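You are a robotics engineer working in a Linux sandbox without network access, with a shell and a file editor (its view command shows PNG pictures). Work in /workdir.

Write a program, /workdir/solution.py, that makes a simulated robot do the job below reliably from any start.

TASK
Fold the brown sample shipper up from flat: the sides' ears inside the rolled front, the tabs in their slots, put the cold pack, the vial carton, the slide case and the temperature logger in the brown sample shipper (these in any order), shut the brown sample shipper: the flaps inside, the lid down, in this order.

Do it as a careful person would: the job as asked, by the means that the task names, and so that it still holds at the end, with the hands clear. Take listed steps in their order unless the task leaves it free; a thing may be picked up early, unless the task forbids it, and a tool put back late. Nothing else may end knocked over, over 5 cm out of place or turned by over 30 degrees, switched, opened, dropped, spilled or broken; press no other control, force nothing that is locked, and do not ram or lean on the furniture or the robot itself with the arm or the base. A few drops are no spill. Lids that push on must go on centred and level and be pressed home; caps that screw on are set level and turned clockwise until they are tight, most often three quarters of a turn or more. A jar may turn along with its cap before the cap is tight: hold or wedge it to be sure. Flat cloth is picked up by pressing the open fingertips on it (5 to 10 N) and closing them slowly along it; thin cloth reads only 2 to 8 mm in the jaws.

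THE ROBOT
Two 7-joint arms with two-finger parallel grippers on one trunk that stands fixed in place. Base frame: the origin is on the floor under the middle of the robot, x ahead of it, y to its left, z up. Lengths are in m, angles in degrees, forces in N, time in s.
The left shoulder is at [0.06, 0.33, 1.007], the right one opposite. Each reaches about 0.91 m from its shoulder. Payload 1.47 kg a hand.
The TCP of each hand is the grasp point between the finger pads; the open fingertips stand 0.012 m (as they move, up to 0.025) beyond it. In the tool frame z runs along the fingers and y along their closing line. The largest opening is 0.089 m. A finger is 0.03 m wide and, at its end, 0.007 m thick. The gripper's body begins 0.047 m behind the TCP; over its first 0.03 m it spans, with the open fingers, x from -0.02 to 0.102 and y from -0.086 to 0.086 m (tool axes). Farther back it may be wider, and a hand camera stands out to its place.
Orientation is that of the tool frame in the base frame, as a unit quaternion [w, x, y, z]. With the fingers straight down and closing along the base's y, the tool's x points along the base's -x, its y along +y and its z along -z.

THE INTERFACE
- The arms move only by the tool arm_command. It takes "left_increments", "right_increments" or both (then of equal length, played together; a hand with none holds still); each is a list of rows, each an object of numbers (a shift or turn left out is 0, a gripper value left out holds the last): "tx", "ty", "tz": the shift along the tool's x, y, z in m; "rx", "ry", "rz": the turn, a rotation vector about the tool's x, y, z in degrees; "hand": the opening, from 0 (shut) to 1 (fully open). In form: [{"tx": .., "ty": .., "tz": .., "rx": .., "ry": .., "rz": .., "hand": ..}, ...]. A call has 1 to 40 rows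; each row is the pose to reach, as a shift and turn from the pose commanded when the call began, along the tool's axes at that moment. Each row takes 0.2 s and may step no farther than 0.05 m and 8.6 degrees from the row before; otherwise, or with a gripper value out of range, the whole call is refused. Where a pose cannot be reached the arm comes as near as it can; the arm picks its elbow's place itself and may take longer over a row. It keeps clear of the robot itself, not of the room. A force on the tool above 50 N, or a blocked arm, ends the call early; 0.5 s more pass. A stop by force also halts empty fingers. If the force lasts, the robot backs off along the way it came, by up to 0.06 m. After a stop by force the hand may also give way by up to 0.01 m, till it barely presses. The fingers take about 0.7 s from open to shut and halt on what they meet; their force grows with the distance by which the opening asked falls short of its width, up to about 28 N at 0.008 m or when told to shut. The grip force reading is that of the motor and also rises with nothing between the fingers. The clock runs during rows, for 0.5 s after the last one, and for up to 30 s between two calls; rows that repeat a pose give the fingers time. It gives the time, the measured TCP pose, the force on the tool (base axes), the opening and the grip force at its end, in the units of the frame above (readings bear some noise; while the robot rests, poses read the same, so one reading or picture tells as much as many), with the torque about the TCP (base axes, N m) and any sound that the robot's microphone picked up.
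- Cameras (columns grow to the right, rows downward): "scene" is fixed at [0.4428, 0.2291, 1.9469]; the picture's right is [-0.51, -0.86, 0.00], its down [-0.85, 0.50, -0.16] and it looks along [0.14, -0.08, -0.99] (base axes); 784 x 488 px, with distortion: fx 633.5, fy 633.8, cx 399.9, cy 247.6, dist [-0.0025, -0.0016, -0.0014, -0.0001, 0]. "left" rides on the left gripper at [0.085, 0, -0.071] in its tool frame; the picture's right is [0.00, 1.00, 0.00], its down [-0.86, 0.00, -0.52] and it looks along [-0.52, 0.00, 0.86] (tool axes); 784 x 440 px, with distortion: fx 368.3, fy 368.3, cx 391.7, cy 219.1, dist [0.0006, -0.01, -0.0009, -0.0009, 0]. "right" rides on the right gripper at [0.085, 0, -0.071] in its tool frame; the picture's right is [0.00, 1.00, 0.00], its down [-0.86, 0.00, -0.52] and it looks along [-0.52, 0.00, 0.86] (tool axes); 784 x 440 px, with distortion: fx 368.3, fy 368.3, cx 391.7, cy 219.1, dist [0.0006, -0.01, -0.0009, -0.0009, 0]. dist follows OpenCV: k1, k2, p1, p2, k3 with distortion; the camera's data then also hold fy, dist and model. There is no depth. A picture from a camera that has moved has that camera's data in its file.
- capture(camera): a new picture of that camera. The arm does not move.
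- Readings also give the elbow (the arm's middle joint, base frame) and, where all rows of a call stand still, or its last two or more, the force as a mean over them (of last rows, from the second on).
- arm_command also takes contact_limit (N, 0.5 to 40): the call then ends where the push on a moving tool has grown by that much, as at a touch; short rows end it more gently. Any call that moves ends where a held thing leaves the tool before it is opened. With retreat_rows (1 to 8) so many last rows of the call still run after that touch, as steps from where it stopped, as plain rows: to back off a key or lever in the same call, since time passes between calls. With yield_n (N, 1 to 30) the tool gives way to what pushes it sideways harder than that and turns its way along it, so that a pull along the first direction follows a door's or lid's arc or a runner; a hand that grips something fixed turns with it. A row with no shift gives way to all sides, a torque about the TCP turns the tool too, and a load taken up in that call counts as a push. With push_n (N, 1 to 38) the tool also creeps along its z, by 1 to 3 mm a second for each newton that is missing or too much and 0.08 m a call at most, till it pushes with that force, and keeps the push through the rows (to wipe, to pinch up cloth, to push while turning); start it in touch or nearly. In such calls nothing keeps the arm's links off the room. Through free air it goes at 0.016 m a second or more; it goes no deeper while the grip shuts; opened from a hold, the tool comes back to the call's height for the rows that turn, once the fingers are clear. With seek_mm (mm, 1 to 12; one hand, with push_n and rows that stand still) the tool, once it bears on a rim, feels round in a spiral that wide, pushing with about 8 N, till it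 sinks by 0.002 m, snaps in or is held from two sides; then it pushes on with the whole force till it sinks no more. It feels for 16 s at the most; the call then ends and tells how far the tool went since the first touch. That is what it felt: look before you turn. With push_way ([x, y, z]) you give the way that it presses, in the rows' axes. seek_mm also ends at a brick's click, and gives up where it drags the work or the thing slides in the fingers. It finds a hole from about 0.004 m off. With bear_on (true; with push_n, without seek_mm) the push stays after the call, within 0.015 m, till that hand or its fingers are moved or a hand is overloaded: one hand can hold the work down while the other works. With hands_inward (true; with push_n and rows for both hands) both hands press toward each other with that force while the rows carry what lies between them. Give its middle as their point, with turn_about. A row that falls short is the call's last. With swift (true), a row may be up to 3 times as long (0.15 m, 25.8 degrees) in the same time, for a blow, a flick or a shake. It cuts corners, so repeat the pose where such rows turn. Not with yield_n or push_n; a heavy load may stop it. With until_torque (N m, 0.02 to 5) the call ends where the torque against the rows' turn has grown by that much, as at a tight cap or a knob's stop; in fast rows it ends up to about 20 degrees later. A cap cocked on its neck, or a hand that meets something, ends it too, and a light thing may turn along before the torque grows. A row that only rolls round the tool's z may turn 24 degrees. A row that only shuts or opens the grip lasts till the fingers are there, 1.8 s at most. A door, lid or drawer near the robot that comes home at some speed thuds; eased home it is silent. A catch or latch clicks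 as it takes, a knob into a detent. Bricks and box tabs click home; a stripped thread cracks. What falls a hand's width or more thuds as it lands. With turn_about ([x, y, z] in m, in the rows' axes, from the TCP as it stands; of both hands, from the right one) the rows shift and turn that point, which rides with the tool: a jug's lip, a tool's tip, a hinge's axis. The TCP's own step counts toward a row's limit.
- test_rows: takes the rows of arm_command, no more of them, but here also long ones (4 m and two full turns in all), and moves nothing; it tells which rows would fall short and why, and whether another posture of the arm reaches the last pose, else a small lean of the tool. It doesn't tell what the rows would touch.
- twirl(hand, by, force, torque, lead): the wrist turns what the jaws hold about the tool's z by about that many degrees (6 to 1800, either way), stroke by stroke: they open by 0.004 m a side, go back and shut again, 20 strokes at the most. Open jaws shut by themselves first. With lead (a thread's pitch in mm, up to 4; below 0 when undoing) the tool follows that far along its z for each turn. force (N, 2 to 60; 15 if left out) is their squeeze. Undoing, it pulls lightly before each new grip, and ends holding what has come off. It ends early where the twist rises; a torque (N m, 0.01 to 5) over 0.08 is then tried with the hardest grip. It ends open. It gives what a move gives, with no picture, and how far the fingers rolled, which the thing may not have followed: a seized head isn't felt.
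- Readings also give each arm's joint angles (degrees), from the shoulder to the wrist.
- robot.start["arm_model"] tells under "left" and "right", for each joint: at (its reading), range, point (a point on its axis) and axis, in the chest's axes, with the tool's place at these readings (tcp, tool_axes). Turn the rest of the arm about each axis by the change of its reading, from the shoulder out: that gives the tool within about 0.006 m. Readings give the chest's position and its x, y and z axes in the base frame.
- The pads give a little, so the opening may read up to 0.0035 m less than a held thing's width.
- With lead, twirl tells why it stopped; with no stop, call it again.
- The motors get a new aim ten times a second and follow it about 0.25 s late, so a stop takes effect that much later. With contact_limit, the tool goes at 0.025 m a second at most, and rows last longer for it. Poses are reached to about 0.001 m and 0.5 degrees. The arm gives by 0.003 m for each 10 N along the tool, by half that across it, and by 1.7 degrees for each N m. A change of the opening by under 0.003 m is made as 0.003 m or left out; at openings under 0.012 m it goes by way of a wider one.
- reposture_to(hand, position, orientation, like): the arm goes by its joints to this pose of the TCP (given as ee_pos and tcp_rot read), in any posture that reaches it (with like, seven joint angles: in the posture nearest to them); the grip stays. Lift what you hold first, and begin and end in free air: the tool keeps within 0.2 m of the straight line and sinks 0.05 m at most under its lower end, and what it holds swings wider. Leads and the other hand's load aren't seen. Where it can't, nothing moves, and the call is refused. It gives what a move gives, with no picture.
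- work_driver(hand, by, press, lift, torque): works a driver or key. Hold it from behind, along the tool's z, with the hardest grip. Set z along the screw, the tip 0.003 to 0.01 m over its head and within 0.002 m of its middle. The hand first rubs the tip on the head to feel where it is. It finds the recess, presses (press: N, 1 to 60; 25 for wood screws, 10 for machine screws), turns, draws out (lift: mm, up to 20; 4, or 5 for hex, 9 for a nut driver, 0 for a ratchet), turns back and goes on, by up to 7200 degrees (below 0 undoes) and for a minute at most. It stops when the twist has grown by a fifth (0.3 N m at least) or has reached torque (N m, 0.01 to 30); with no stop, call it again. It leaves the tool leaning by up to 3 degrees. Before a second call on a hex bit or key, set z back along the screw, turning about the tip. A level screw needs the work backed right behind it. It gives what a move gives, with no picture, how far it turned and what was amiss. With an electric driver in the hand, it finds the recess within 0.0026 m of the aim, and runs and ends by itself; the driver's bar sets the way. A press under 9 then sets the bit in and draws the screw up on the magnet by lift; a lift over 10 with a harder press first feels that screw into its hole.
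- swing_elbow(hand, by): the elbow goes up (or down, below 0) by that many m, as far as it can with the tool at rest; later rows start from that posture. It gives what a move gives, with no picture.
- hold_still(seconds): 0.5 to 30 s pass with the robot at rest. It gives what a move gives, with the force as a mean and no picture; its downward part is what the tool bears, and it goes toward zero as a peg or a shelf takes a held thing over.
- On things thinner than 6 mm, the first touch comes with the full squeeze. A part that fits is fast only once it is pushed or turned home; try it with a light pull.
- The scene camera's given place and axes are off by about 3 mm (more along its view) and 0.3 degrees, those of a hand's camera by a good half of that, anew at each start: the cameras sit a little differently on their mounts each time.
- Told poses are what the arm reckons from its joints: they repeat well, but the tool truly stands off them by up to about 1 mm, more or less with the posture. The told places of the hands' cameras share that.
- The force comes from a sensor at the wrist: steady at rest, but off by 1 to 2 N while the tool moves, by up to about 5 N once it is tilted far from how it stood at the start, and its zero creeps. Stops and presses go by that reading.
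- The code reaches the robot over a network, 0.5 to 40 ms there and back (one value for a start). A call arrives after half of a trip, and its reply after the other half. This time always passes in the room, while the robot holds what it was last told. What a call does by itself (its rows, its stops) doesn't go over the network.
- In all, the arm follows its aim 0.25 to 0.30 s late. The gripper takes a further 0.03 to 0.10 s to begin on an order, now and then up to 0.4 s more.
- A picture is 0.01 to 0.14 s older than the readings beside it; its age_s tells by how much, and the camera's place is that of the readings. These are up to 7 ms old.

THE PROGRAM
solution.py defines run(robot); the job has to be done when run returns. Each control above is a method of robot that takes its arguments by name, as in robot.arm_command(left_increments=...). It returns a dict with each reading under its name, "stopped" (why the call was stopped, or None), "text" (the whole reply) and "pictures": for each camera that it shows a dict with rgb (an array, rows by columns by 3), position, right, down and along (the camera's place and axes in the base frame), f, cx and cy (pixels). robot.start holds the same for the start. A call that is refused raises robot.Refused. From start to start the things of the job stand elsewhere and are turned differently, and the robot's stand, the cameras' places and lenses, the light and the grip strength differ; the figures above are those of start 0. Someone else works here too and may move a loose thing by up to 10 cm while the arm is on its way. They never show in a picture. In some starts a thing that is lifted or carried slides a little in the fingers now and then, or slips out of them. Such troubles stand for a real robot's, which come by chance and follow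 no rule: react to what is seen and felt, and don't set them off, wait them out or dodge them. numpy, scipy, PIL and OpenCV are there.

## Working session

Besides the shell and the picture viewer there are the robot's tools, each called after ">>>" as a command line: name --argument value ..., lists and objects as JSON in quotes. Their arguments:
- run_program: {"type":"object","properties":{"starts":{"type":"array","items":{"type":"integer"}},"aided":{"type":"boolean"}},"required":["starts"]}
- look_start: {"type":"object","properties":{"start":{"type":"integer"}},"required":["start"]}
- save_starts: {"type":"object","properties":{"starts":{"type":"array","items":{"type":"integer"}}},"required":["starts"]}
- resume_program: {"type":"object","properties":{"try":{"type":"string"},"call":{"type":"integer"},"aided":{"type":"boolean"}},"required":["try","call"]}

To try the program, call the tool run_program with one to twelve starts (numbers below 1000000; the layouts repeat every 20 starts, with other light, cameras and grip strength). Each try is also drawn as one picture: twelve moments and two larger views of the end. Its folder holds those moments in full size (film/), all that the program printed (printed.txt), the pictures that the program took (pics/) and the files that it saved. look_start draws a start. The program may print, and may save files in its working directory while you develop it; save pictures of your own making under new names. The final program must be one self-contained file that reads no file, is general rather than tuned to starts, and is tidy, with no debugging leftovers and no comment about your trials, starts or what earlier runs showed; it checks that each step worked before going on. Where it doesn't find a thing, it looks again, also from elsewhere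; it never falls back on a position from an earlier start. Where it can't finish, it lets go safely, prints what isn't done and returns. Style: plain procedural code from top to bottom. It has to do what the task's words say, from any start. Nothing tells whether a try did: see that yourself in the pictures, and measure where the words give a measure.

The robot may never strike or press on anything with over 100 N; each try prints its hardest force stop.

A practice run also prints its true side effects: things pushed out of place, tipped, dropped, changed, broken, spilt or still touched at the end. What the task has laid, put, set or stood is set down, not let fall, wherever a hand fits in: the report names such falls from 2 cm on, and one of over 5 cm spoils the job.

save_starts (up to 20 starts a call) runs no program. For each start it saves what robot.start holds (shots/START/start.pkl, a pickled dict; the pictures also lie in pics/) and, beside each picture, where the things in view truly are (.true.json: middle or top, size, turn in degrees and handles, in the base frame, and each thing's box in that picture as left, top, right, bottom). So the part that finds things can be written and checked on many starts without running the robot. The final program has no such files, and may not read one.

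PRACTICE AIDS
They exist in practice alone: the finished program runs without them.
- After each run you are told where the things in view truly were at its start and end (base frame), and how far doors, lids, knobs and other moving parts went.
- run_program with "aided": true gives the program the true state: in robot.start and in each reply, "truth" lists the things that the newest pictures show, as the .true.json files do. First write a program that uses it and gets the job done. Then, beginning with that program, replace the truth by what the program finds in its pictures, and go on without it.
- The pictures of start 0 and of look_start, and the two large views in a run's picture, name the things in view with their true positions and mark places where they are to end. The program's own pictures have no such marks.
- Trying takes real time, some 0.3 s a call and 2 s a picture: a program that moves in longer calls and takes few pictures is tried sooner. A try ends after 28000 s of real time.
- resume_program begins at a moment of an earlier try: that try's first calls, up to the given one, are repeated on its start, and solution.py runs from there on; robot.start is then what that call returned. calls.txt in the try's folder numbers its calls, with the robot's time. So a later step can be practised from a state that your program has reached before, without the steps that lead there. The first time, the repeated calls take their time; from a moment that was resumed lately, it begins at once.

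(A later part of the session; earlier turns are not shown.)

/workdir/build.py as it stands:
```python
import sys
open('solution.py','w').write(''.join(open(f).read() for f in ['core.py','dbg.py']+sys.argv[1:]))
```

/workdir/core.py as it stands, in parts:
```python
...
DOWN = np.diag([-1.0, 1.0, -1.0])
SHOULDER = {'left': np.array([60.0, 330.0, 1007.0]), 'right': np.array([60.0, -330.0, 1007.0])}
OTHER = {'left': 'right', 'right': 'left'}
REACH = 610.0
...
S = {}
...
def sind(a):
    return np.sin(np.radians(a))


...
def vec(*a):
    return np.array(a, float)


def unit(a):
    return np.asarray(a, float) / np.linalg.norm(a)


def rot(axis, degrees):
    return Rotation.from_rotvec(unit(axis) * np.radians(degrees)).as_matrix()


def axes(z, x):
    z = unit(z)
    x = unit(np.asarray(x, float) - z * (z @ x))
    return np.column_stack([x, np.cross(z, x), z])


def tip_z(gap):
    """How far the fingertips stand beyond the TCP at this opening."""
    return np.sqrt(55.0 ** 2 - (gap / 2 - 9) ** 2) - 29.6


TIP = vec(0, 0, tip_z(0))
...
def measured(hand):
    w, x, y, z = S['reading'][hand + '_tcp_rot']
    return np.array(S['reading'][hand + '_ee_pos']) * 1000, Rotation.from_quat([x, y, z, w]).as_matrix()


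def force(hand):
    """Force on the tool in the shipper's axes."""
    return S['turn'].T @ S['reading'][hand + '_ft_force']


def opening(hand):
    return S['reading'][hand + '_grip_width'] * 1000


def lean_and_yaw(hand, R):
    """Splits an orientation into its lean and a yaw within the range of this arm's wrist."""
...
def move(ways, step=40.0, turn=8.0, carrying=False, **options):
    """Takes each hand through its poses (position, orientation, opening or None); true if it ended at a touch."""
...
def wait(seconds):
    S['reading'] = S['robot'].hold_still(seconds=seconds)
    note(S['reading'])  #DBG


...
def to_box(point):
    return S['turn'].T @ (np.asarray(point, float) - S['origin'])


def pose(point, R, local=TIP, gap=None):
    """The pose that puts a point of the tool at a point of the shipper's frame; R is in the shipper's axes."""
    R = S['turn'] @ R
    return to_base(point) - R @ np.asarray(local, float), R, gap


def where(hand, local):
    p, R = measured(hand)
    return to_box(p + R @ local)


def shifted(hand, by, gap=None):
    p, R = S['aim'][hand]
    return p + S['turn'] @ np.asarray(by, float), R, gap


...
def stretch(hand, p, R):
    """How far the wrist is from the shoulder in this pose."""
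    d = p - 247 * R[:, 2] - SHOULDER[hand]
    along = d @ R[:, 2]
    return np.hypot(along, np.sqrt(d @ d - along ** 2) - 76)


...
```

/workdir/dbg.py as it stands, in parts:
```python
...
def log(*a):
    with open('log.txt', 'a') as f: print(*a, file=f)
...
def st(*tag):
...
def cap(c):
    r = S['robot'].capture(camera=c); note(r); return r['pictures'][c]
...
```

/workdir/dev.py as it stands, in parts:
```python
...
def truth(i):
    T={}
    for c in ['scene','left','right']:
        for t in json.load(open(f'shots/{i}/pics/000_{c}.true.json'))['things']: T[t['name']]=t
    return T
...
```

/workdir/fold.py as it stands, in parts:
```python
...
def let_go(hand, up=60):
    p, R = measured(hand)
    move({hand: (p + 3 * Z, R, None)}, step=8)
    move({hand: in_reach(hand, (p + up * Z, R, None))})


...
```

View /workdir/runs/032_start13/film.png

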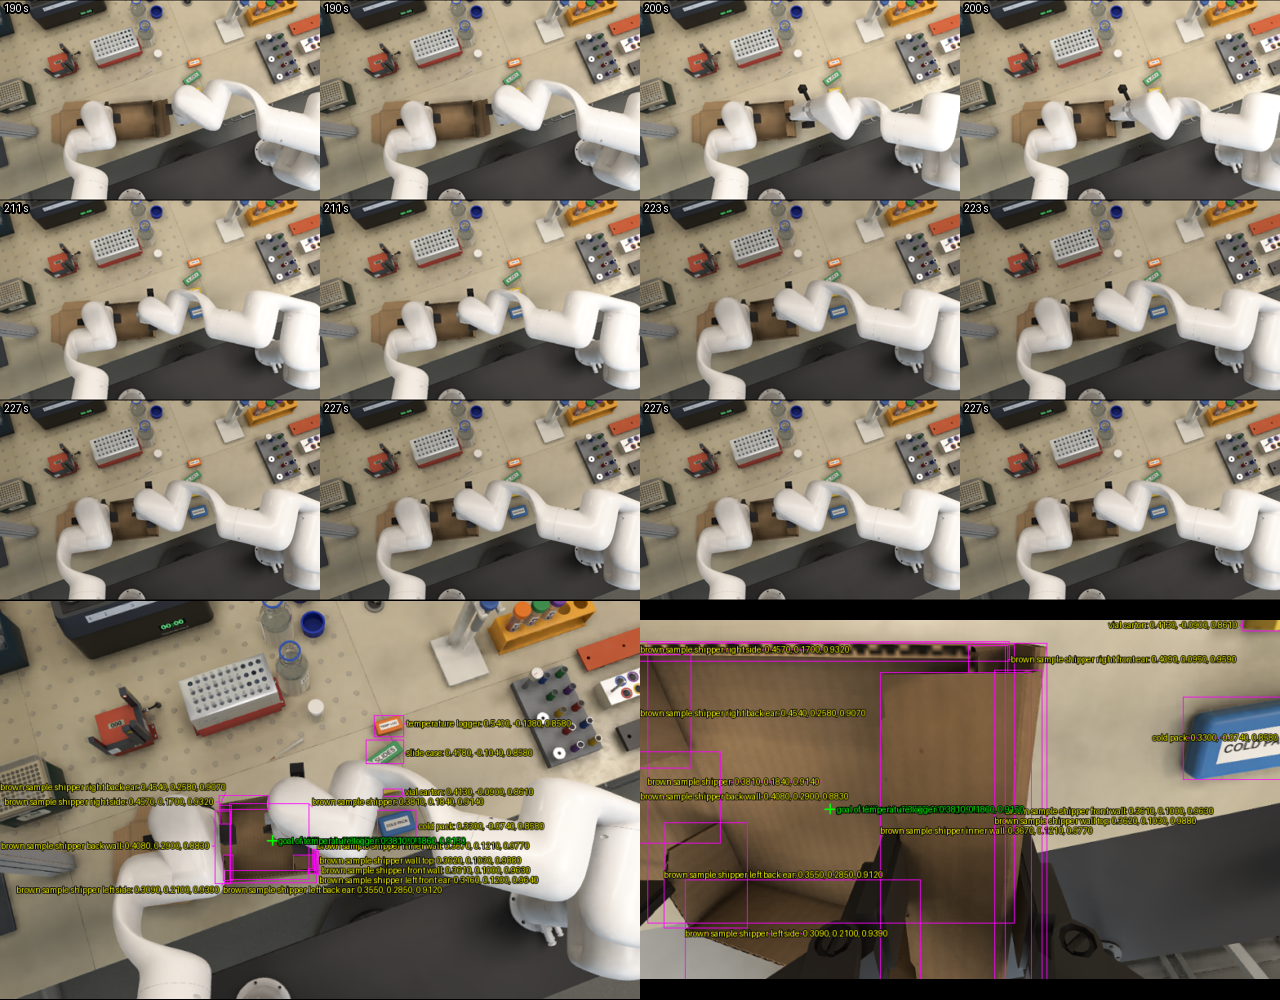

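```bash
cd /workdir
cat > j2.py <<'E'
def job():
    let_go('left', 70)
    R = rot(U, -10) @ rot(V, -30) @ axes(-W, -U)
    corner = TIP + vec(15, 0, 0)
    move({'left': [pose((-62, 0, 130), R, corner, 0), pose((-62, -70, 75), R, corner), pose((-62, -85.5, 56), R, corner)]})
    st('above', where('left', corner))
    move({'right': shifted('right', (0, 0, 0), 10)})
    st('light', opening('right'), S['reading']['right_gripper_force'])
    for i in range(12):
        move({'left': shifted('left', -2.5 * W)})
        st('dz', where('left', corner), opening('right'))
        if force('left')[2] > 32 or where('left', corner)[2] < 45: break
    cap('right')
    let_go('left', 60); st('left off')
    move({'right': shifted('right', (0, 0, 0), 36)})
    st('open')
    move({'right': shifted('right', (0, 20, 0), 80)})
    let_go('right', 100)
    st('up')
    wait(3); st('free')
E
python3 build.py fold.py j2.py
```

```text
(no output)
```

>>> resume_program --try "runs/031_start13" --call 136 --aided true

```text
start 13: the program ran to its end; ended at 241 s after 25 calls; force stops 0; side effects: none; picture: runs/033_start13/film.png
truly, at the start (base frame, m): brown sample shipper middle [0.384, 0.196, 0.851], turned -15.0 degrees; cold pack middle [0.33, -0.074, 0.858], turned -94.0 degrees; brown sample shipper inside top [0.384, 0.197, 0.853], turned -15.0 degrees; vial carton middle [0.413, -0.09, 0.861], turned 83.0 degrees; slide case middle [0.478, -0.104, 0.858], turned -74.0 degrees; temperature logger middle [0.54, -0.138, 0.858], turned -92.0 degrees; brown sample shipper right side middle [0.48, 0.169, 0.851], turned to 0.0 degrees (shut 90.0, open 0.0); brown sample shipper back wall middle [0.414, 0.306, 0.851], turned to -0.0 degrees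 (shut 90.0, open 0.0); brown sample shipper right back ear middle [0.509, 0.279, 0.851], turned to 0.0 degrees (shut 90.0, open 0.0); brown sample shipper front wall middle [0.354, 0.085, 0.851], turned to -0.0 degrees (shut 90.0, open 0.0); brown sample shipper left side middle [0.288, 0.222, 0.851], turned to 0.0 degrees (shut 90.0, open 0.0); brown sample shipper right front ear middle [0.449, 0.057, 0.851], turned to -0.0 degrees (shut 90.0, open 0.0); brown sample shipper wall top middle [0.347, 0.06, 0.851], turned to 0.0 degrees (shut 90.0, open 0.0); glass vial middle [0.67, 0.186, 0.943], turned -99.0 degrees; glass vial middle [0.67, 0.202, 0.943], turned -86.0 degrees; glass vial middle [0.67, 0.17, 0.943], turned -62.0 degrees
truly, at the end (base frame, m): brown sample shipper middle [0.4, 0.209, 0.852], turned -15.0 degrees; cold pack middle [0.33, -0.074, 0.858], turned -94.0 degrees; brown sample shipper inside top [0.4, 0.21, 0.853], turned -15.0 degrees; vial carton middle [0.413, -0.09, 0.861], turned 83.0 degrees; slide case middle [0.478, -0.104, 0.858], turned -74.0 degrees; temperature logger middle [0.54, -0.138, 0.858], turned -92.0 degrees; brown sample shipper inner wall middle [0.374, 0.114, 0.902], turned to 65.7 degrees (shut 90.0, open 0.0); brown sample shipper wall top middle [0.368, 0.094, 0.89], turned to 40.5 degrees (shut 90.0, open 0.0); brown sample shipper left front ear middle [0.326, 0.137, 0.878], turned to 88.3 degrees (shut 90.0, open 0.0); brown sample shipper front wall middle [0.372, 0.107, 0.869], turned to 51.8 degrees (shut 90.0, open 0.0); brown sample shipper right front ear middle [0.427, 0.109, 0.879], turned to 88.3 degrees (shut 90.0, open 0.0); brown sample shipper left side middle [0.322, 0.23, 0.874], turned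 to 80.5 degrees (shut 90.0, open 0.0); brown sample shipper right side middle [0.478, 0.187, 0.874], turned to 79.1 degrees (shut 90.0, open 0.0); brown sample shipper right back ear middle [0.476, 0.277, 0.878], turned to 94.6 degrees (shut 90.0, open 0.0); brown sample shipper left back ear middle [0.37, 0.307, 0.878], turned to 93.6 degrees (shut 90.0, open 0.0); brown sample shipper back wall middle [0.43, 0.319, 0.852], turned to -0.0 degrees (shut 90.0, open 0.0)
truly, parts that move: brown sample shipper right side turns from 90 (shut) to 0 (open) degrees: 0 at the start, 0 to 91.9 on the way, 79.1 at the end; brown sample shipper back wall turns from 90 (shut) to 0 (open) degrees: -0 at the start, -0.9 to 0.7 on the way, -0 at the end; brown sample shipper right back ear turns from 90 (shut) to 0 (open) degrees: 0 at the start, 0 to 99 on the way, 94.6 at the end; brown sample shipper front wall turns from 90 (shut) to 0 (open) degrees: -0 at the start, -0 to 90 on the way, 51.8 at the end; brown sample shipper left side turns from 90 (shut) to 0 (open) degrees: 0 at the start, 0 to 91.9 on the way, 80.5 at the end; brown sample shipper right front ear turns from 90 (shut) to 0 (open) degrees: -0 at the start, -0 to 89.8 on the way, 88.3 at the end; brown sample shipper wall top turns from 90 (shut) to 0 (open) degrees: 0 at the start, 0 to 70 on the way, 40.5 at the end; brown sample shipper inner wall turns from 90 (shut) to 0 (open) degrees: 110.3 at the start, 65.7 to 111.1 on the way, 65.7 at the end
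```

```bash
cd /workdir; cat runs/033_start13/log.txt
```

```text
220.6 above [-63.3 -85.3  53.9] L(-0 0 0) R(-0 -1 4) LS=92 RS=92 RFe=90 LBe=94 RBe=95 FW=90 WT=70 IW=111
222.3 light 11.299999999999999 3.1 L(-0 0 -0) R(0 -0 -0) LS=88 RS=88 WT=66
223.1 dz [-63.5 -85.   51.9] 11.299999999999999 L(-0 0 0) R(-0 -0 -0) 
223.8 dz [-63.1 -85.5  49.9] 10.7 L(-0 0 1) R(0 -0 -0) 
224.6 dz [-63.1 -85.7  49.4] 10.7 L(-2 0 6) R(1 -0 -0) 
225.3 dz [-62.8 -85.6  49.1] 10.7 L(-1 0 9) R(1 -1 -0) WT=70 IW=108
226.1 dz [-62.7 -85.8  49. ] 10.7 L(-6 2 15) R(1 -1 -0) 
226.8 dz [-62.6 -85.8  49. ] 10.7 L(-5 1 18) R(2 -1 -0) 
227.6 dz [-62.5 -86.   48.9] 10.7 L(-8 2 24) R(2 -1 -0) 
228.3 dz [-62.4 -86.1  48.8] 10.7 L(-10 2 28) R(2 -1 -0) 
229.1 dz [-62.3 -86.2  48.7] 10.7 L(-11 3 32) R(2 -1 -0) 
229.8 dz [-62.1 -86.3  48.5] 10.7 L(-14 3 38) R(2 -1 -0)  | (1 -1) 0.0 1
231.9 left off L(-8 1 -10) R(7 -1 10)  | (7 1) 0.0 2
234.3 open L(-1 0 -0) R(1 -0 1) FW=86 WT=54 IW=86 | (11 -9) 0.0 
237.2 up L(-0 0 0) R(0 -0 -0) LS=80 RS=79 RFe=88 FW=52 WT=40 IW=66 | (11 10) 0.0 
240.7 free L(-0 0 0) R(0 -0 0)  | (11 10) 0.0 
240.7 end L(-0 0 0) R(0 -0 0) LS=80? RS=79? LFe=88? RFe=88? LBe=94? RBe=95? FW=52? WT=40? IW=66? BW=0? LID=0? | (11 10) 0.0 
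```

```bash
cd /workdir; cat > j2.py <<'E'
def job():
    let_go('left', 70)
    R = rot(U, -10) @ rot(V, -30) @ axes(-W, -U)
    corner = TIP + vec(15, 0, 0)
    move({'left': [pose((-62, 0, 130), R, corner, 0), pose((-62, -70, 75), R, corner), pose((-62, -85.5, 56), R, corner)]})
    st('above', where('left', corner))
    move({'right': shifted('right', (0, 0, 0), 10)})
    st('light', opening('right'), S['reading']['right_gripper_force'])
    for i in range(12):
        move({'left': shifted('left', -4 * W)})
        st('dz', where('left', corner), opening('right'))
        if force('left')[2] > 22 or where('left', corner)[2] < 45: break
    move({'right': shifted('right', (0, 0, 0), 0)})
    st('shut', where('left', corner), opening('right'))
    cap('right')
    move({'right': shifted('right', (0, 0, 0), 12)})
    st('light', where('left', corner), opening('right'))
    p, R = measured('left')
    move({'left': (p - 60 * R[:, 2], R, None)}); st('left off')
    move({'right': shifted('right', (0, 0, 0), 36)})
    st('open')
    move({'right': shifted('right', (0, 20, 0), 80)})
    let_go('right', 100)
    st('up')
    wait(3); st('free')
E
python3 build.py fold.py j2.py
```

```text
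(no output)
```

>>> resume_program --try "runs/031_start13" --call 136 --aided true

```text
start 13: the program ran to its end; ended at 237 s after 21 calls; force stops 0; side effects: none; picture: runs/034_start13/film.png
truly, at the start (base frame, m): brown sample shipper middle [0.384, 0.196, 0.851], turned -15.0 degrees; cold pack middle [0.33, -0.074, 0.858], turned -94.0 degrees; brown sample shipper inside top [0.384, 0.197, 0.853], turned -15.0 degrees; vial carton middle [0.413, -0.09, 0.861], turned 83.0 degrees; slide case middle [0.478, -0.104, 0.858], turned -74.0 degrees; temperature logger middle [0.54, -0.138, 0.858], turned -92.0 degrees; brown sample shipper right side middle [0.48, 0.169, 0.851], turned to 0.0 degrees (shut 90.0, open 0.0); brown sample shipper back wall middle [0.414, 0.306, 0.851], turned to -0.0 degrees (shut 90.0, open 0.0); brown sample shipper right back ear middle [0.509, 0.279, 0.851], turned to 0.0 degrees (shut 90.0, open 0.0); brown sample shipper front wall middle [0.354, 0.085, 0.851], turned to -0.0 degrees (shut 90.0, open 0.0); brown sample shipper left side middle [0.288, 0.222, 0.851], turned to 0.0 degrees (shut 90.0, open 0.0); brown sample shipper right front ear middle [0.449, 0.057, 0.851], turned to -0.0 degrees (shut 90.0, open 0.0); brown sample shipper wall top middle [0.347, 0.06, 0.851], turned to 0.0 degrees (shut 90.0, open 0.0); glass vial middle [0.67, 0.186, 0.943], turned -99.0 degrees; glass vial middle [0.67, 0.202, 0.943], turned -86.0 degrees; glass vial middle [0.67, 0.17, 0.943], turned -62.0 degrees
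truly, at the end (base frame, m): brown sample shipper middle [0.385, 0.203, 0.852], turned -16.0 degrees; cold pack middle [0.33, -0.074, 0.858], turned -94.0 degrees; brown sample shipper inside top [0.386, 0.204, 0.853], turned -16.0 degrees; vial carton middle [0.413, -0.09, 0.861], turned 83.0 degrees; slide case middle [0.478, -0.104, 0.858], turned -74.0 degrees; temperature logger middle [0.54, -0.138, 0.858], turned -92.0 degrees; brown sample shipper wall top middle [0.361, 0.117, 0.897], turned to 88.9 degrees (shut 90.0, open 0.0); brown sample shipper left front ear middle [0.315, 0.131, 0.874], turned to 89.6 degrees (shut 90.0, open 0.0); brown sample shipper inner wall middle [0.362, 0.121, 0.874], turned to 90.2 degrees (shut 90.0, open 0.0); brown sample shipper front wall middle [0.36, 0.114, 0.874], turned to 89.3 degrees (shut 90.0, open 0.0); brown sample shipper right front ear middle [0.408, 0.105, 0.874], turned to 89.6 degrees (shut 90.0, open 0.0); brown sample shipper left side middle [0.311, 0.223, 0.874], turned to 89.2 degrees (shut 90.0, open 0.0); brown sample shipper right side middle [0.459, 0.182, 0.874], turned to 89.2 degrees (shut 90.0, open 0.0); brown sample shipper left back ear middle [0.359, 0.3, 0.874], turned to 93.8 degrees (shut 90.0, open 0.0); brown sample shipper right back ear middle [0.458, 0.272, 0.874], turned to 94.7 degrees (shut 90.0, open 0.0); brown sample shipper back wall middle [0.416, 0.313, 0.852], turned to -0.0 degrees (shut 90.0, open 0.0)
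truly, parts that move: brown sample shipper right side turns from 90 (shut) to 0 (open) degrees: 0 at the start, 0 to 91.9 on the way, 89.2 at the end; brown sample shipper back wall turns from 90 (shut) to 0 (open) degrees: -0 at the start, -0.9 to 0.1 on the way, -0 at the end; brown sample shipper right back ear turns from 90 (shut) to 0 (open) degrees: 0 at the start, 0 to 99 on the way, 94.7 at the end; brown sample shipper front wall turns from 90 (shut) to 0 (open) degrees: -0 at the start, -0 to 90 on the way, 89.3 at the end; brown sample shipper left side turns from 90 (shut) to 0 (open) degrees: 0 at the start, 0 to 91.9 on the way, 89.2 at the end; brown sample shipper right front ear turns from 90 (shut) to 0 (open) degrees: -0 at the start, -0 to 89.9 on the way, 89.6 at the end; brown sample shipper wall top turns from 90 (shut) to 0 (open) degrees: 0 at the start, 0 to 90 on the way, 88.9 at the end; brown sample shipper inner wall turns from 90 (shut) to 0 (open) degrees: 110.3 at the start, 90.2 to 111.5 on the way, 90.2 at the end
```

```bash
cd /workdir; cat runs/034_start13/log.txt
```

```text
220.6 above [-63.6 -85.6  54.3] L(-0 0 0) R(0 -0 4) LS=92 RS=92 RFe=90 LBe=94 RBe=95 FW=90 WT=69 IW=111
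221.9 light 11.299999999999999 2.5 L(-0 0 0) R(0 -0 -0) LS=88 RS=88 WT=66
222.7 dz [-63.5 -85.4  50.4] 10.7 L(-1 -0 1) R(0 0 -0) 
223.4 dz [-63.1 -85.9  49.4] 10.7 L(-1 0 6) R(1 -0 -0) 
224.1 dz [-63.1 -85.9  48.9] 10.7 L(-3 -1 13) R(1 -1 -0) WT=70 IW=108
224.9 dz [-62.7 -85.6  48.9] 10.7 L(-7 1 21) R(1 -1 -0) 
225.6 dz [-62.6 -86.   48.8] 10.7 L(-11 3 30) R(2 -1 -0) 
226.6 shut [-62.5 -85.5  48.3] 9.6 L(-10 4 28) R(3 -3 -0) WT=75 IW=105
   EXTRA 227.9 {'heard': 'click, click'}
227.9 light [-62.1 -85.5  46.7] 11.6 L(-7 3 25) R(-0 -1 -0) WT=90 IW=91 | (2 -0) 0.0 1
228.8 left off L(-0 0 0) R(0 0 -0)  | (-2 0) -1.0 
229.8 open L(-0 0 0) R(-0 -0 -0)  | (-2 0) -1.0 
233.1 up L(-0 0 0) R(0 -0 -0)  | (-2 0) -1.0 
236.6 free L(-0 0 0) R(0 -0 -0)  | (-2 0) -1.0 
236.6 end L(-0 0 0) R(0 -0 -0) LS=89? RS=89? LFe=90? RFe=90? LBe=94? RBe=95? FW=89? WT=89? IW=90? BW=0? LID=0? | (-2 0) -1.0 
```

```bash
cd /workdir
cat dev.py; python3 - <<'E'
import numpy as np, json
exec(open('core.py').read())
from dev import truth
for i in range(20):
    T=truth(i)
    b=T['brown sample shipper']; o=vec(b['centre'][0]*1000,b['centre'][1]*1000,850); R=rot(Z,b['yaw'])
    def s(h,p): return int(stretch(h,vec(p[0],p[1],885),DOWN))
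    far=[o+R@vec(u,v,0) for u in(-30,30) for v in (-45,45)]
    out='%2d box L%d R%d |'%(i,max(s('left',p) for p in far),max(s('right',p) for p in far))
    for n in ('cold pack','vial carton','slide case','temperature logger'):
        if n in T:
            p=np.array(T[n]['centre'])*1000
            out+=' (%d,%d,%d) L%d R%d;'%(p[0],p[1],T[n]['yaw'],s('left',p),s('right',p))
        else: out+=' ?;'
    print(out)
E
```

```text
import numpy as np, cv2, json, pickle
from PIL import Image
def load(f):
    c=json.load(open(f.replace('.png','.json'))); c['rgb']=np.array(Image.open(f).convert('RGB')); return c
def project(c,P):
    d=np.asarray(P,float)-np.array(c['position'])
    z=d@np.array(c['along']); x=d@np.array(c['right'])/z; y=d@np.array(c['down'])/z
    k1,k2,p1,p2,k3=c.get('dist',[0]*5); r2=x*x+y*y; r2=np.minimum(r2,4); g=1+k1*r2+k2*r2*r2+k3*r2**3
    u=x*g+2*p1*x*y+p2*(r2+2*x*x); v=y*g+p1*(r2+2*y*y)+2*p2*x*y
    u=np.where(z>0.01,u,1e3)
    return np.stack([c['f']*u+c['cx'],c.get('fy',c['f'])*v+c['cy']],-1)
def ortho(c,o,yaw,z,ur,vr,res):
    # rows: u (box x) downward; columns: v (box y) to the right
    u=np.arange(ur[0],ur[1],res); v=np.arange(vr[0],vr[1],res)
    U,V=np.meshgrid(u,v,indexing='ij'); a=np.radians(yaw)
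    P=np.stack([o[0]+U*np.cos(a)-V*np.sin(a),o[1]+U*np.sin(a)+V*np.cos(a),np.full(U.shape,z)],-1)
    px=project(c,P).astype(np.float32)
    return cv2.remap(c['rgb'],px[...,0],px[...,1],cv2.INTER_CUBIC)
def grid(im,ur,vr,res,stepm=0.02):
    im=im.copy()
    for u in np.arange(np.ceil(ur[0]/stepm)*stepm,ur[1],stepm):
        r=int(round((u-ur[0])/res)); im[r:r+1,::4]=(0,0,255); cv2.putText(im,'%d'%round(u*1000),(2,r-2),0,0.4,(255,255,0))
    for v in np.arange(np.ceil(vr[0]/stepm)*stepm,vr[1],stepm):
        r=int(round((v-vr[0])/res)); im[::4,r:r+1]=(0,0,255); cv2.putText(im,'%d'%round(v*1000),(r+2,12),0,0.4,(255,255,0))
    return im
def truth(i):
    T={}
    for c in ['scene','left','right']:
        for t in json.load(open(f'shots/{i}/pics/000_{c}.true.json'))['things']: T[t['name']]=t
    return T
def start(i): return pickle.load(open(f'shots/{i}/start.pkl','rb'))
 0 box L502 R785 | (534,-124,-85) L593 R458; (564,-13,33) L548 R534; (628,-52,-91) L621 R570; (730,-19,-74) L690 R674;
 1 box L501 R741 | (451,-20,-87) L465 R441; (519,-29,-106) L521 R489; (637,-62,-91) L634 R573; (708,-47,-100) L685 R643;
 2 box L436 R545 | (379,-200,-6) L556 R296; (470,-187,-91) L597 R379; (527,-188,-97) L633 R430; (585,-100,-78) L615 R512;
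 3 box L413 R660 | (376,-71,-126) L452 R355; (477,-73,-93) L519 R432; (534,-72,-81) L559 R480; (602,-24,-96) L584 R560;
 4 box L595 R659 | (524,-224,112) L658 R419; (600,-172,-99) L673 R502; (670,-244,-84) L771 R554; (742,-190,-78) L791 R632;
 5 box L520 R641 | (476,-185,-97) L599 R385; (631,-115,-78) L659 R548; (609,-210,-90) L705 R501; (715,-231,-121) L796 R599;
 6 box L497 R633 | (429,-170,57) L559 R349; (509,-174,-96) L611 R418; (575,-192,-93) L669 R473; (644,-194,-101) L719 R538;
 7 box L446 R572 | (374,-125,-165) L492 R324; (457,-158,-82) L567 R377; (521,-190,-106) L631 R424; (634,-134,51) L673 R545;
 8 box L416 R513 | (331,-214,-138) L546 R251; (414,-199,-83) L574 R326; (469,-238,87) L636 R365; (551,-178,162) L642 R455;
 9 box L508 R602 | (420,-233,-79) L605 R322; (508,-180,-87) L615 R415; (570,-206,-102) L675 R465; (661,-187,-73) L727 R556;
10 box L487 R723 | (538,-117,-98) L591 R464; (509,-25,-105) L511 R483; (629,-59,-72) L625 R568; (701,-30,-115) L670 R643;
11 box L362 R539 | (337,-121,-80) L470 R298; (415,-96,-148) L494 R370; (482,-94,-81) L536 R426; (562,-109,-105) L603 R488;
12 box L414 R533 | (304,-131,-91) L462 R269; (385,-157,-99) L524 R317; (476,-173,-71) L590 R389; (575,-211,-84) L682 R469;
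13 box L336 R606 | (330,-74,-94) L428 R321; (413,-90,83) L488 R372; (478,-104,-74) L541 R418; (540,-138,-92) L607 R458;
14 box L441 R613 | (372,-181,-85) L537 R297; (455,-128,87) L543 R388; (517,-183,-76) L623 R422; (601,-174,-118) L675 R502;
15 box L417 R653 | (364,-63,-102) L439 R351; (443,-79,-119) L500 R401; (522,-84,-82) L558 R464; (593,-77,-76) L607 R528;
16 box L417 R637 | (423,-175,-69) L560 R342; (379,-51,-177) L439 R369; (525,-76,-90) L555 R470; (632,-96,160) L649 R556;
17 box L477 R577 | (471,-214,-90) L618 R372; (510,-134,-91) L583 R433; (559,-167,-89) L640 R466; (662,-128,178) L691 R572;
18 box L354 R573 | (322,-82,-117) L430 R310; (406,-130,-76) L515 R346; (479,-101,-93) L539 R420; (559,-108,85) L601 R486;
19 box L413 R655 | (414,-40,-74) L453 R401; (506,-83,-88) L546 R451; (571,-143,-96) L632 R484; (645,-132,-81) L681 R555;
```

View /workdir/start0/pics/000_right.png

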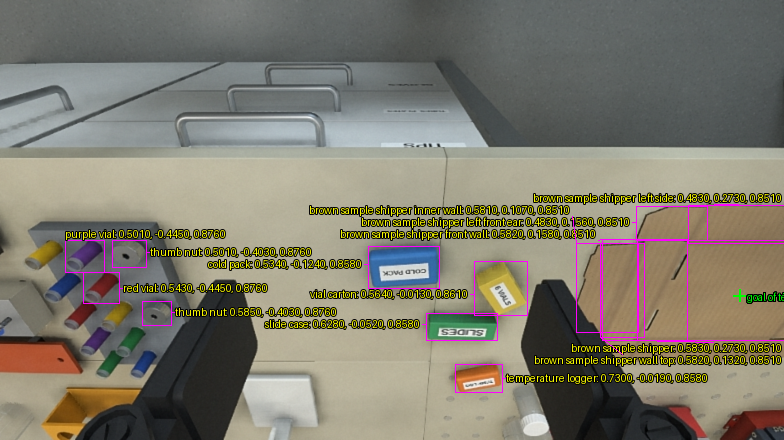

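```bash
cd /workdir; cat > load.py <<'E'


ITEMS = {
    'cold pack': {'size': (75, 45, 17), 'place': (-27, 35)},
    'vial carton': {'size': (52, 36, 22), 'place': (32, 46)},
    'slide case': {'size': (82, 30, 17), 'place': (32, -28)},
    'temperature logger': {'size': (60, 32, 16), 'place': (-30, -39)},
}


def grip_pose(name, centre, along, lean, gap, high=0):
    """The pose that holds an item by its long sides, with the hand's top leaning away from the camera's side."""
    R = rot(np.cross(along, W), lean) @ axes(-W, along)
    point = centre + W * (5 + 15 * abs(sind(lean)) + high) + along * 5 * sind(lean)
    return pose(point, R, (0, 0, tip_z(ITEMS[name]['size'][1])), gap)


def wrist_room(hand, R):
    """How many degrees this orientation is from the ends of the wrist's range."""
    yaw = lean_and_yaw(hand, R)[1] * (1 if hand == 'left' else -1)
    return min(yaw, 315 - yaw)


def plan_grip(name, centre, along, goal):
    """The hand, the camera's side at both ends and the least lean that reach an item and its goal."""
    plans = []
    for hand in OTHER:
        for lean in range(-15, 31, 5):
            for here in (along, -along):
                for there in (V, -V):
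                    ends = [grip_pose(name, point, way, lean, 0, high) for point, way in ((centre, here), (goal, there)) for high in (0, 65)]
                    if all(stretch(hand, p, R) < REACH and wrist_room(hand, R) > 0 for p, R, _ in ends):
                        yaws = [lean_and_yaw(hand, R)[1] for _, R, _ in ends]
                        plans.append((abs(lean) + 0.03 * (np.ptp(yaws) + np.abs(yaws).max()) + 4 * (hand == 'left'), hand, lean, here, there))
    return min(plans, key=lambda plan: plan[0])[1:] if plans else None
E
python3 - <<'E'
import numpy as np, json
exec(open('core.py').read()); exec(open('load.py').read())
from dev import truth
import cv2
rng=np.random.default_rng(0)
for i in range(20):
    T=truth(i)
    b=T['brown sample shipper']; S['origin']=vec(b['centre'][0]*1000,b['centre'][1]*1000,850); S['turn']=rot(Z,b['yaw'])
    out='%2d'%i
    rect={}
    for n in ITEMS:
        c=to_box(np.array(T[n]['centre'])*1000)*vec(1,1,0); a=rot(Z,T[n]['yaw']-b['yaw'])@U
        rect[n]=(c,a)
    for n in ITEMS:
        c,a=rect[n]; g=vec(*ITEMS[n]['place'],3)
        p=plan_grip(n,c,a,g)
        bad=sum(plan_grip(n,c+rot(Z,rng.uniform(0,360))@U*rng.uniform(40,100),a,g) is None for _ in range(6))
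        # clearance
        cl=[]
        for m in ITEMS:
            if m==n: continue
            c2,a2=rect[m]; L,Wd,_=ITEMS[m]['size']; s2=np.cross(W,a2)
            pts=np.array([c2+a2*x*L/2+s2*y*Wd/2 for x in np.linspace(-1,1,21) for y in np.linspace(-1,1,11)])-c
            k=np.abs(pts@a)<17
            if k.any(): cl.append(np.abs(pts[k]@np.cross(W,a)).min()-ITEMS[n]['size'][1]/2)
        out+=' | %s %s bad%d cl%d'%(n[:4],(p[0][0]+str(p[1])) if p else None,bad,min(cl+[99]))
    print(out, T['vial carton']['size'] if i==0 else '')
E
```

```text
 0 | cold l0 bad0 cl99 | vial l0 bad0 cl47 | slid l15 bad1 cl50 | temp None bad1 cl69 [0.052, 0.036, 0.022]
 1 | cold l0 bad0 cl24 | vial l0 bad0 cl23 | slid l20 bad0 cl35 | temp r20 bad4 cl37 
 2 | cold r0 bad0 cl99 | vial r0 bad0 cl22 | slid r0 bad0 cl22 | temp r0 bad0 cl99 
 3 | cold l0 bad0 cl99 | vial l0 bad0 cl20 | slid r0 bad0 cl21 | temp r0 bad0 cl41 
 4 | cold r10 bad0 cl38 | vial None bad3 cl66 | slid None bad6 cl49 | temp None bad4 cl46 
 5 | cold r5 bad0 cl94 | vial r15 bad1 cl99 | slid r0 bad0 cl75 | temp r5 bad1 cl81 
 6 | cold r0 bad0 cl38 | vial l10 bad0 cl26 | slid r0 bad0 cl33 | temp r0 bad0 cl36 
 7 | cold r0 bad0 cl99 | vial r0 bad0 cl35 | slid r0 bad0 cl28 | temp r0 bad0 cl99 
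 8 | cold r0 bad0 cl99 | vial r0 bad0 cl22 | slid r0 bad0 cl19 | temp r0 bad0 cl99 
 9 | cold r0 bad0 cl52 | vial r5 bad0 cl31 | slid r0 bad0 cl26 | temp r0 bad1 cl55 
10 | cold l0 bad0 cl99 | vial l0 bad0 cl78 | slid l10 bad1 cl30 | temp r15 bad0 cl53 
11 | cold r0 bad0 cl29 | vial r0 bad0 cl99 | slid r0 bad0 cl20 | temp r0 bad0 cl44 
12 | cold r0 bad0 cl41 | vial r0 bad0 cl39 | slid r0 bad0 cl60 | temp r0 bad0 cl54 
13 | cold r0 bad0 cl43 | vial l0 bad0 cl23 | slid r0 bad0 cl29 | temp r0 bad0 cl20 
14 | cold r0 bad0 cl99 | vial l0 bad0 cl20 | slid r0 bad0 cl42 | temp r0 bad0 cl61 
15 | cold l0 bad0 cl34 | vial l0 bad0 cl38 | slid r0 bad0 cl38 | temp r0 bad0 cl38 
16 | cold l0 bad0 cl96 | vial l0 bad0 cl76 | slid r0 bad0 cl61 | temp r0 bad0 cl99 
17 | cold r0 bad0 cl51 | vial r0 bad0 cl15 | slid r0 bad0 cl16 | temp r0 bad0 cl99 
18 | cold r0 bad0 cl43 | vial r0 bad0 cl35 | slid r0 bad0 cl42 | temp r0 bad0 cl48 
19 | cold l0 bad0 cl99 | vial l0 bad0 cl41 | slid r5 bad0 cl41 | temp r0 bad1 cl39 
```

```bash
cd /workdir; cat > an2.py <<'E'
import numpy as np, json,sys
exec(open('core.py').read()); exec(open('load.py').read())
REACH=float(sys.argv[1])
from dev import truth
rng=np.random.default_rng(0)
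for i in (0,1,4,5,10,3,6,9):
    T=truth(i)
    b=T['brown sample shipper']; S['origin']=vec(b['centre'][0]*1000,b['centre'][1]*1000,850); S['turn']=rot(Z,b['yaw'])
    out='%2d'%i
    for n in ITEMS:
        c=to_box(np.array(T[n]['centre'])*1000)*vec(1,1,0); a=rot(Z,T[n]['yaw']-b['yaw'])@U
        g=vec(*ITEMS[n]['place'],3)
        p=plan_grip(n,c,a,g)
        bad=sum(plan_grip(n,c+rot(Z,rng.uniform(0,360))@U*rng.uniform(40,100),a,g) is None for _ in range(6))
        out+=' | %s %s bad%d'%(n[:4],(p[0][0]+str(p[1])) if p else None,bad)
    print(out)
E
python3 an2.py 635
cat > j2.py <<'E'
def job():
    for hand, way in (('right', vec(0.9, 0.44, 0)), ('right', vec(1, 0.1, 0)), ('left', vec(0.8, -0.6, 0))):
      for yaw in (0, 90, 180):
        for z in (870, 940):
            R = rot(Z, yaw * (1 if hand == 'left' else -1)) @ DOWN
            p0, R0 = S['aim'][hand]
            rows, ss = [], []
            for d in (600, 660, 670, 680, 690, 700, 705, 710, 715, 720, 725):
                p = SHOULDER[hand] * vec(1, 1, 0) + unit(way) * d + Z * z
                numbers = np.r_[R0.T @ (p - p0) / 1000, np.degrees(Rotation.from_matrix(R0.T @ rot(Z, -0.1 if hand == 'left' else 0.1) @ R).as_rotvec())]
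                rows.append(dict(zip(('tx', 'ty', 'tz', 'rx', 'ry', 'rz'), numbers.tolist()))); ss.append(int(stretch(hand, p, R)))
            r = S['robot'].test_rows(**{hand + '_increments': rows})
            log(hand, way, yaw, z, ss, r['text'][:300])
E
python3 build.py fold.py j2.py
```

```text
 0 | cold l0 bad0 | vial l0 bad0 | slid l5 bad1 | temp l25 bad1
 1 | cold l0 bad0 | vial l0 bad0 | slid l10 bad0 | temp r10 bad4
 4 | cold r0 bad0 | vial l25 bad0 | slid r20 bad1 | temp None bad4
 5 | cold r0 bad0 | vial r10 bad0 | slid r0 bad0 | temp r0 bad0
10 | cold l0 bad0 | vial l0 bad0 | slid l5 bad0 | temp r10 bad0
 3 | cold l0 bad0 | vial l0 bad0 | slid r0 bad0 | temp r0 bad0
 6 | cold r0 bad0 | vial l0 bad0 | slid r0 bad0 | temp r0 bad0
 9 | cold r0 bad0 | vial r0 bad0 | slid r0 bad0 | temp r0 bad0
```

>>> run_program --starts '[4]' --aided true

```text
start 4: the program ran to its end; ended at 1 s after 21 calls; force stops 0; side effects: none; picture: runs/035_start4/film.png
truly, at the start (base frame, m): brown sample shipper middle [0.608, 0.073, 0.851], turned 18.0 degrees; cold pack middle [0.524, -0.224, 0.858], turned 112.0 degrees; brown sample shipper inside top [0.608, 0.075, 0.853], turned 18.0 degrees; vial carton middle [0.6, -0.172, 0.861], turned -99.0 degrees; slide case middle [0.67, -0.244, 0.858], turned -84.0 degrees; temperature logger middle [0.742, -0.19, 0.858], turned -78.0 degrees; brown sample shipper left back ear middle [0.479, 0.15, 0.851], turned to 0.0 degrees (shut 90.0, open 0.0); brown sample shipper left side middle [0.514, 0.042, 0.851], turned to 0.0 degrees (shut 90.0, open 0.0); brown sample shipper left lid wing middle [0.453, 0.26, 0.851], turned to 0.0 degrees (shut 90.0, open 0.0); brown sample shipper back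 wall middle [0.573, 0.182, 0.851], turned to -0.0 degrees (shut 90.0, open 0.0); brown sample shipper lid middle [0.539, 0.285, 0.851], turned to 0.0 degrees (shut 90.0, open 0.0); brown sample shipper left front ear middle [0.55, -0.069, 0.851], turned to -0.0 degrees (shut 90.0, open 0.0); brown sample shipper front wall middle [0.644, -0.036, 0.851], turned to -0.0 degrees (shut 90.0, open 0.0); brown sample shipper right back ear middle [0.667, 0.212, 0.851], turned to 0.0 degrees (shut 90.0, open 0.0); brown sample shipper lid flap middle [0.507, 0.384, 0.851], turned to 0.0 degrees (shut 90.0, open 0.0); brown sample shipper wall top middle [0.652, -0.06, 0.851], turned to 0.0 degrees (shut 90.0, open 0.0)
truly, at the end (base frame, m): brown sample shipper middle [0.608, 0.073, 0.851], turned 18.0 degrees; cold pack middle [0.524, -0.224, 0.858], turned 112.0 degrees; brown sample shipper inside top [0.608, 0.075, 0.853], turned 18.0 degrees; vial carton middle [0.6, -0.172, 0.861], turned -99.0 degrees; slide case middle [0.67, -0.244, 0.858], turned -84.0 degrees; temperature logger middle [0.742, -0.19, 0.858], turned -78.0 degrees; brown sample shipper left back ear middle [0.479, 0.15, 0.851], turned to 0.0 degrees (shut 90.0, open 0.0); brown sample shipper left side middle [0.514, 0.042, 0.851], turned to 0.0 degrees (shut 90.0, open 0.0); brown sample shipper left lid wing middle [0.453, 0.26, 0.851], turned to 0.0 degrees (shut 90.0, open 0.0); brown sample shipper back wall middle [0.573, 0.182, 0.851], turned to -0.0 degrees (shut 90.0, open 0.0); brown sample shipper lid middle [0.539, 0.285, 0.851], turned to 0.0 degrees (shut 90.0, open 0.0); brown sample shipper left front ear middle [0.55, -0.069, 0.851], turned to -0.0 degrees (shut 90.0, open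 0.0); brown sample shipper front wall middle [0.644, -0.036, 0.851], turned to -0.0 degrees (shut 90.0, open 0.0); brown sample shipper right back ear middle [0.667, 0.212, 0.851], turned to 0.0 degrees (shut 90.0, open 0.0); brown sample shipper lid flap middle [0.507, 0.384, 0.851], turned to 0.0 degrees (shut 90.0, open 0.0); brown sample shipper wall top middle [0.652, -0.06, 0.851], turned to 0.0 degrees (shut 90.0, open 0.0)
truly, parts that move: brown sample shipper left back ear turns from 90 (shut) to 0 (open) degrees: 0 at the start, 0 to 0 on the way, 0 at the end; brown sample shipper left side turns from 90 (shut) to 0 (open) degrees: 0 at the start, 0 to 0 on the way, 0 at the end; brown sample shipper left lid wing turns from 90 (shut) to 0 (open) degrees: 0 at the start, 0 to 0 on the way, 0 at the end; brown sample shipper back wall turns from 90 (shut) to 0 (open) degrees: -0 at the start, -0 to -0 on the way, -0 at the end; brown sample shipper lid turns from 90 (shut) to 0 (open) degrees: 0 at the start, 0 to 0 on the way, 0 at the end; brown sample shipper left front ear turns from 90 (shut) to 0 (open) degrees: -0 at the start, -0 to -0 on the way, -0 at the end; brown sample shipper front wall turns from 90 (shut) to 0 (open) degrees: -0 at the start, -0 to -0 on the way, -0 at the end; brown sample shipper right back ear turns from 90 (shut) to 0 (open) degrees: 0 at the start, 0 to 0 on the way, 0 at the end
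```

```bash
cd /workdir; cut -c1-330 runs/035_start4/log.txt
```

```text
right [0.9 0.4 0. ] 0 870 [535, 594, 604, 613, 623, 633, 638, 643, 648, 653, 658] right hand would fall short: row 10, 11 (row 10: the arm is stretched; short by 0.005 m and 0.0 degrees; no clear posture reaches the last pose from here; it does with the tool turned by [11.0, -11.0, 0.0] degrees about the base axes)
right [0.9 0.4 0. ] 0 940 [554, 611, 620, 630, 639, 649, 654, 659, 663, 668, 673] right hand would fall short: row 7, 8, 9, 10, 11 (row 7: the arm is stretched; short by 0.006 m and 0.0 degrees; no clear posture reaches the last pose from here; it does with the tool turned by [21.0, -21.0, 0.0] degrees about the base axes)
right [0.9 0.4 0. ] 90 870 [535, 594, 604, 613, 623, 633, 638, 643, 648, 653, 658] right hand would fall short: row 10, 11 (row 10: the arm is stretched; short by 0.005 m and 0.0 degrees; no clear posture reaches the last pose from here; it does with the tool turned by [11.0, -11.0, 0.0] degrees about the base axes)
right [0.9 0.4 0. ] 90 940 [554, 611, 620, 630, 639, 649, 654, 659, 663, 668, 673] right hand would fall short: row 7, 8, 9, 10, 11 (row 7: the arm is stretched; short by 0.006 m and 0.0 degrees; no clear posture reaches the last pose from here; it does with the tool turned by [21.0, -21.0, 0.0] degrees about the base axes)
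right [0.9 0.4 0. ] 180 870 [535, 594, 604, 613, 623, 633, 638, 643, 648, 653, 658] right hand would fall short: row 1, 2, 3, 4, 5, 6, 7, 8, 9, 10, 11 (row 1: joint 7 at its end (1 is at the shoulder); short by 0.235 m and 101.0 degrees; no clear posture reaches the last pose from here; it does with the tool turned by [11.0, -11
right [0.9 0.4 0. ] 180 940 [554, 611, 620, 630, 639, 649, 654, 659, 663, 668, 673] right hand would fall short: row 1, 2, 3, 4, 5, 6, 7, 8, 9, 10, 11 (row 1: joint 7 at its end (1 is at the shoulder); short by 0.206 m and 101.0 degrees; no clear posture reaches the last pose from here; it does with the tool turned by [21.0, -21
right [1.  0.1 0. ] 0 870 [535, 594, 604, 613, 623, 633, 638, 643, 648, 653, 658] right hand would fall short: row 10, 11 (row 10: joint 7 at its end (1 is at the shoulder); short by 0.005 m and 0.0 degrees; no clear posture reaches the last pose from here; it does with the tool turned by [0.0, -15.0, 0.0] degrees about the base
right [1.  0.1 0. ] 0 940 [554, 611, 620, 630, 639, 649, 654, 659, 663, 668, 673] right hand would fall short: row 7, 8, 9, 10, 11 (row 7: joint 7 at its end (1 is at the shoulder); short by 0.006 m and 0.0 degrees; no clear posture reaches the last pose from here; it does with the tool turned by [21.0, -21.0, 0.0] degrees about
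right [1.  0.1 0. ] 90 870 [535, 594, 604, 613, 623, 633, 638, 643, 648, 653, 658] right hand would fall short: row 10, 11 (row 10: the arm is stretched; short by 0.005 m and 0.0 degrees; no clear posture reaches the last pose from here; it does with the tool turned by [0.0, -15.0, 0.0] degrees about the base axes)
right [1.  0.1 0. ] 90 940 [554, 611, 620, 630, 639, 649, 654, 659, 663, 668, 673] right hand would fall short: row 7, 8, 9, 10, 11 (row 7: the arm is stretched; short by 0.006 m and 0.0 degrees; no clear posture reaches the last pose from here; it does with the tool turned by [21.0, -21.0, 0.0] degrees about the base axes)
right [1.  0.1 0. ] 180 870 [535, 594, 604, 613, 623, 633, 638, 643, 648, 653, 658] right hand would fall short: row 1, 2, 3, 4, 5, 6, 7, 8, 9, 10, 11 (row 1: joint 7 at its end (1 is at the shoulder); short by 0.273 m and 108.0 degrees; no clear posture reaches the last pose from here; it does with the tool turned by [0.0, -15.
right [1.  0.1 0. ] 180 940 [554, 611, 620, 630, 639, 649, 654, 659, 663, 668, 673] right hand would fall short: row 1, 2, 3, 4, 5, 6, 7, 8, 9, 10, 11 (row 1: joint 7 at its end (1 is at the shoulder); short by 0.245 m and 108.0 degrees; no clear posture reaches the last pose from here; it does with the tool turned by [21.0, -21
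left [ 0.8 -0.6  0. ] 0 870 [535, 594, 604, 613, 623, 633, 638, 643, 648, 653, 658] left hand would fall short: row 10, 11 (row 10: the arm is stretched; short by 0.005 m and 0.0 degrees; no clear posture reaches the last pose from here; it does with the tool turned by [-11.0, -11.0, 0.0] degrees about the base axes)
left [ 0.8 -0.6  0. ] 0 940 [554, 611, 620, 630, 639, 649, 654, 659, 663, 668, 673] left hand would fall short: row 7, 8, 9, 10, 11 (row 7: the arm is stretched; short by 0.005 m and 0.0 degrees; no clear posture reaches the last pose from here; it does with the tool turned by [-30.0, 0.0, 0.0] degrees about the base axes)
left [ 0.8 -0.6  0. ] 90 870 [535, 594, 604, 613, 623, 633, 638, 643, 648, 653, 658] left hand would fall short: row 10, 11 (row 10: the arm is stretched; short by 0.005 m and 0.0 degrees; no clear posture reaches the last pose from here; it does with the tool turned by [-11.0, -11.0, 0.0] degrees about the base axes)
left [ 0.8 -0.6  0. ] 90 940 [554, 611, 620, 630, 639, 649, 654, 659, 663, 668, 673] left hand would fall short: row 7, 8, 9, 10, 11 (row 7: the arm is stretched; short by 0.005 m and 0.0 degrees; no clear posture reaches the last pose from here; it does with the tool turned by [0.0, -30.0, 0.0] degrees about the base axes)
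left [ 0.8 -0.6  0. ] 180 870 [535, 594, 604, 613, 623, 633, 638, 643, 648, 653, 658] left hand would fall short: row 10, 11 (row 10: the arm is stretched; short by 0.005 m and 0.0 degrees; no clear posture reaches the last pose from here; it does with the tool turned by [-11.0, -11.0, 0.0] degrees about the base axes)
left [ 0.8 -0.6  0. ] 180 940 [554, 611, 620, 630, 639, 649, 654, 659, 663, 668, 673] left hand would fall short: row 7, 8, 9, 10, 11 (row 7: the arm is stretched; short by 0.005 m and 0.0 degrees; no clear posture reaches the last pose from here; it does with the tool turned by [0.0, -30.0, 0.0] degrees about the base axes)
  0.0 end L(0 0 0) R(0 0 0) LS=0? LFe=0? LBe=0? RBe=0? FW=0? WT=0? BW=0? LID=0? LW=0? FL=0?
```

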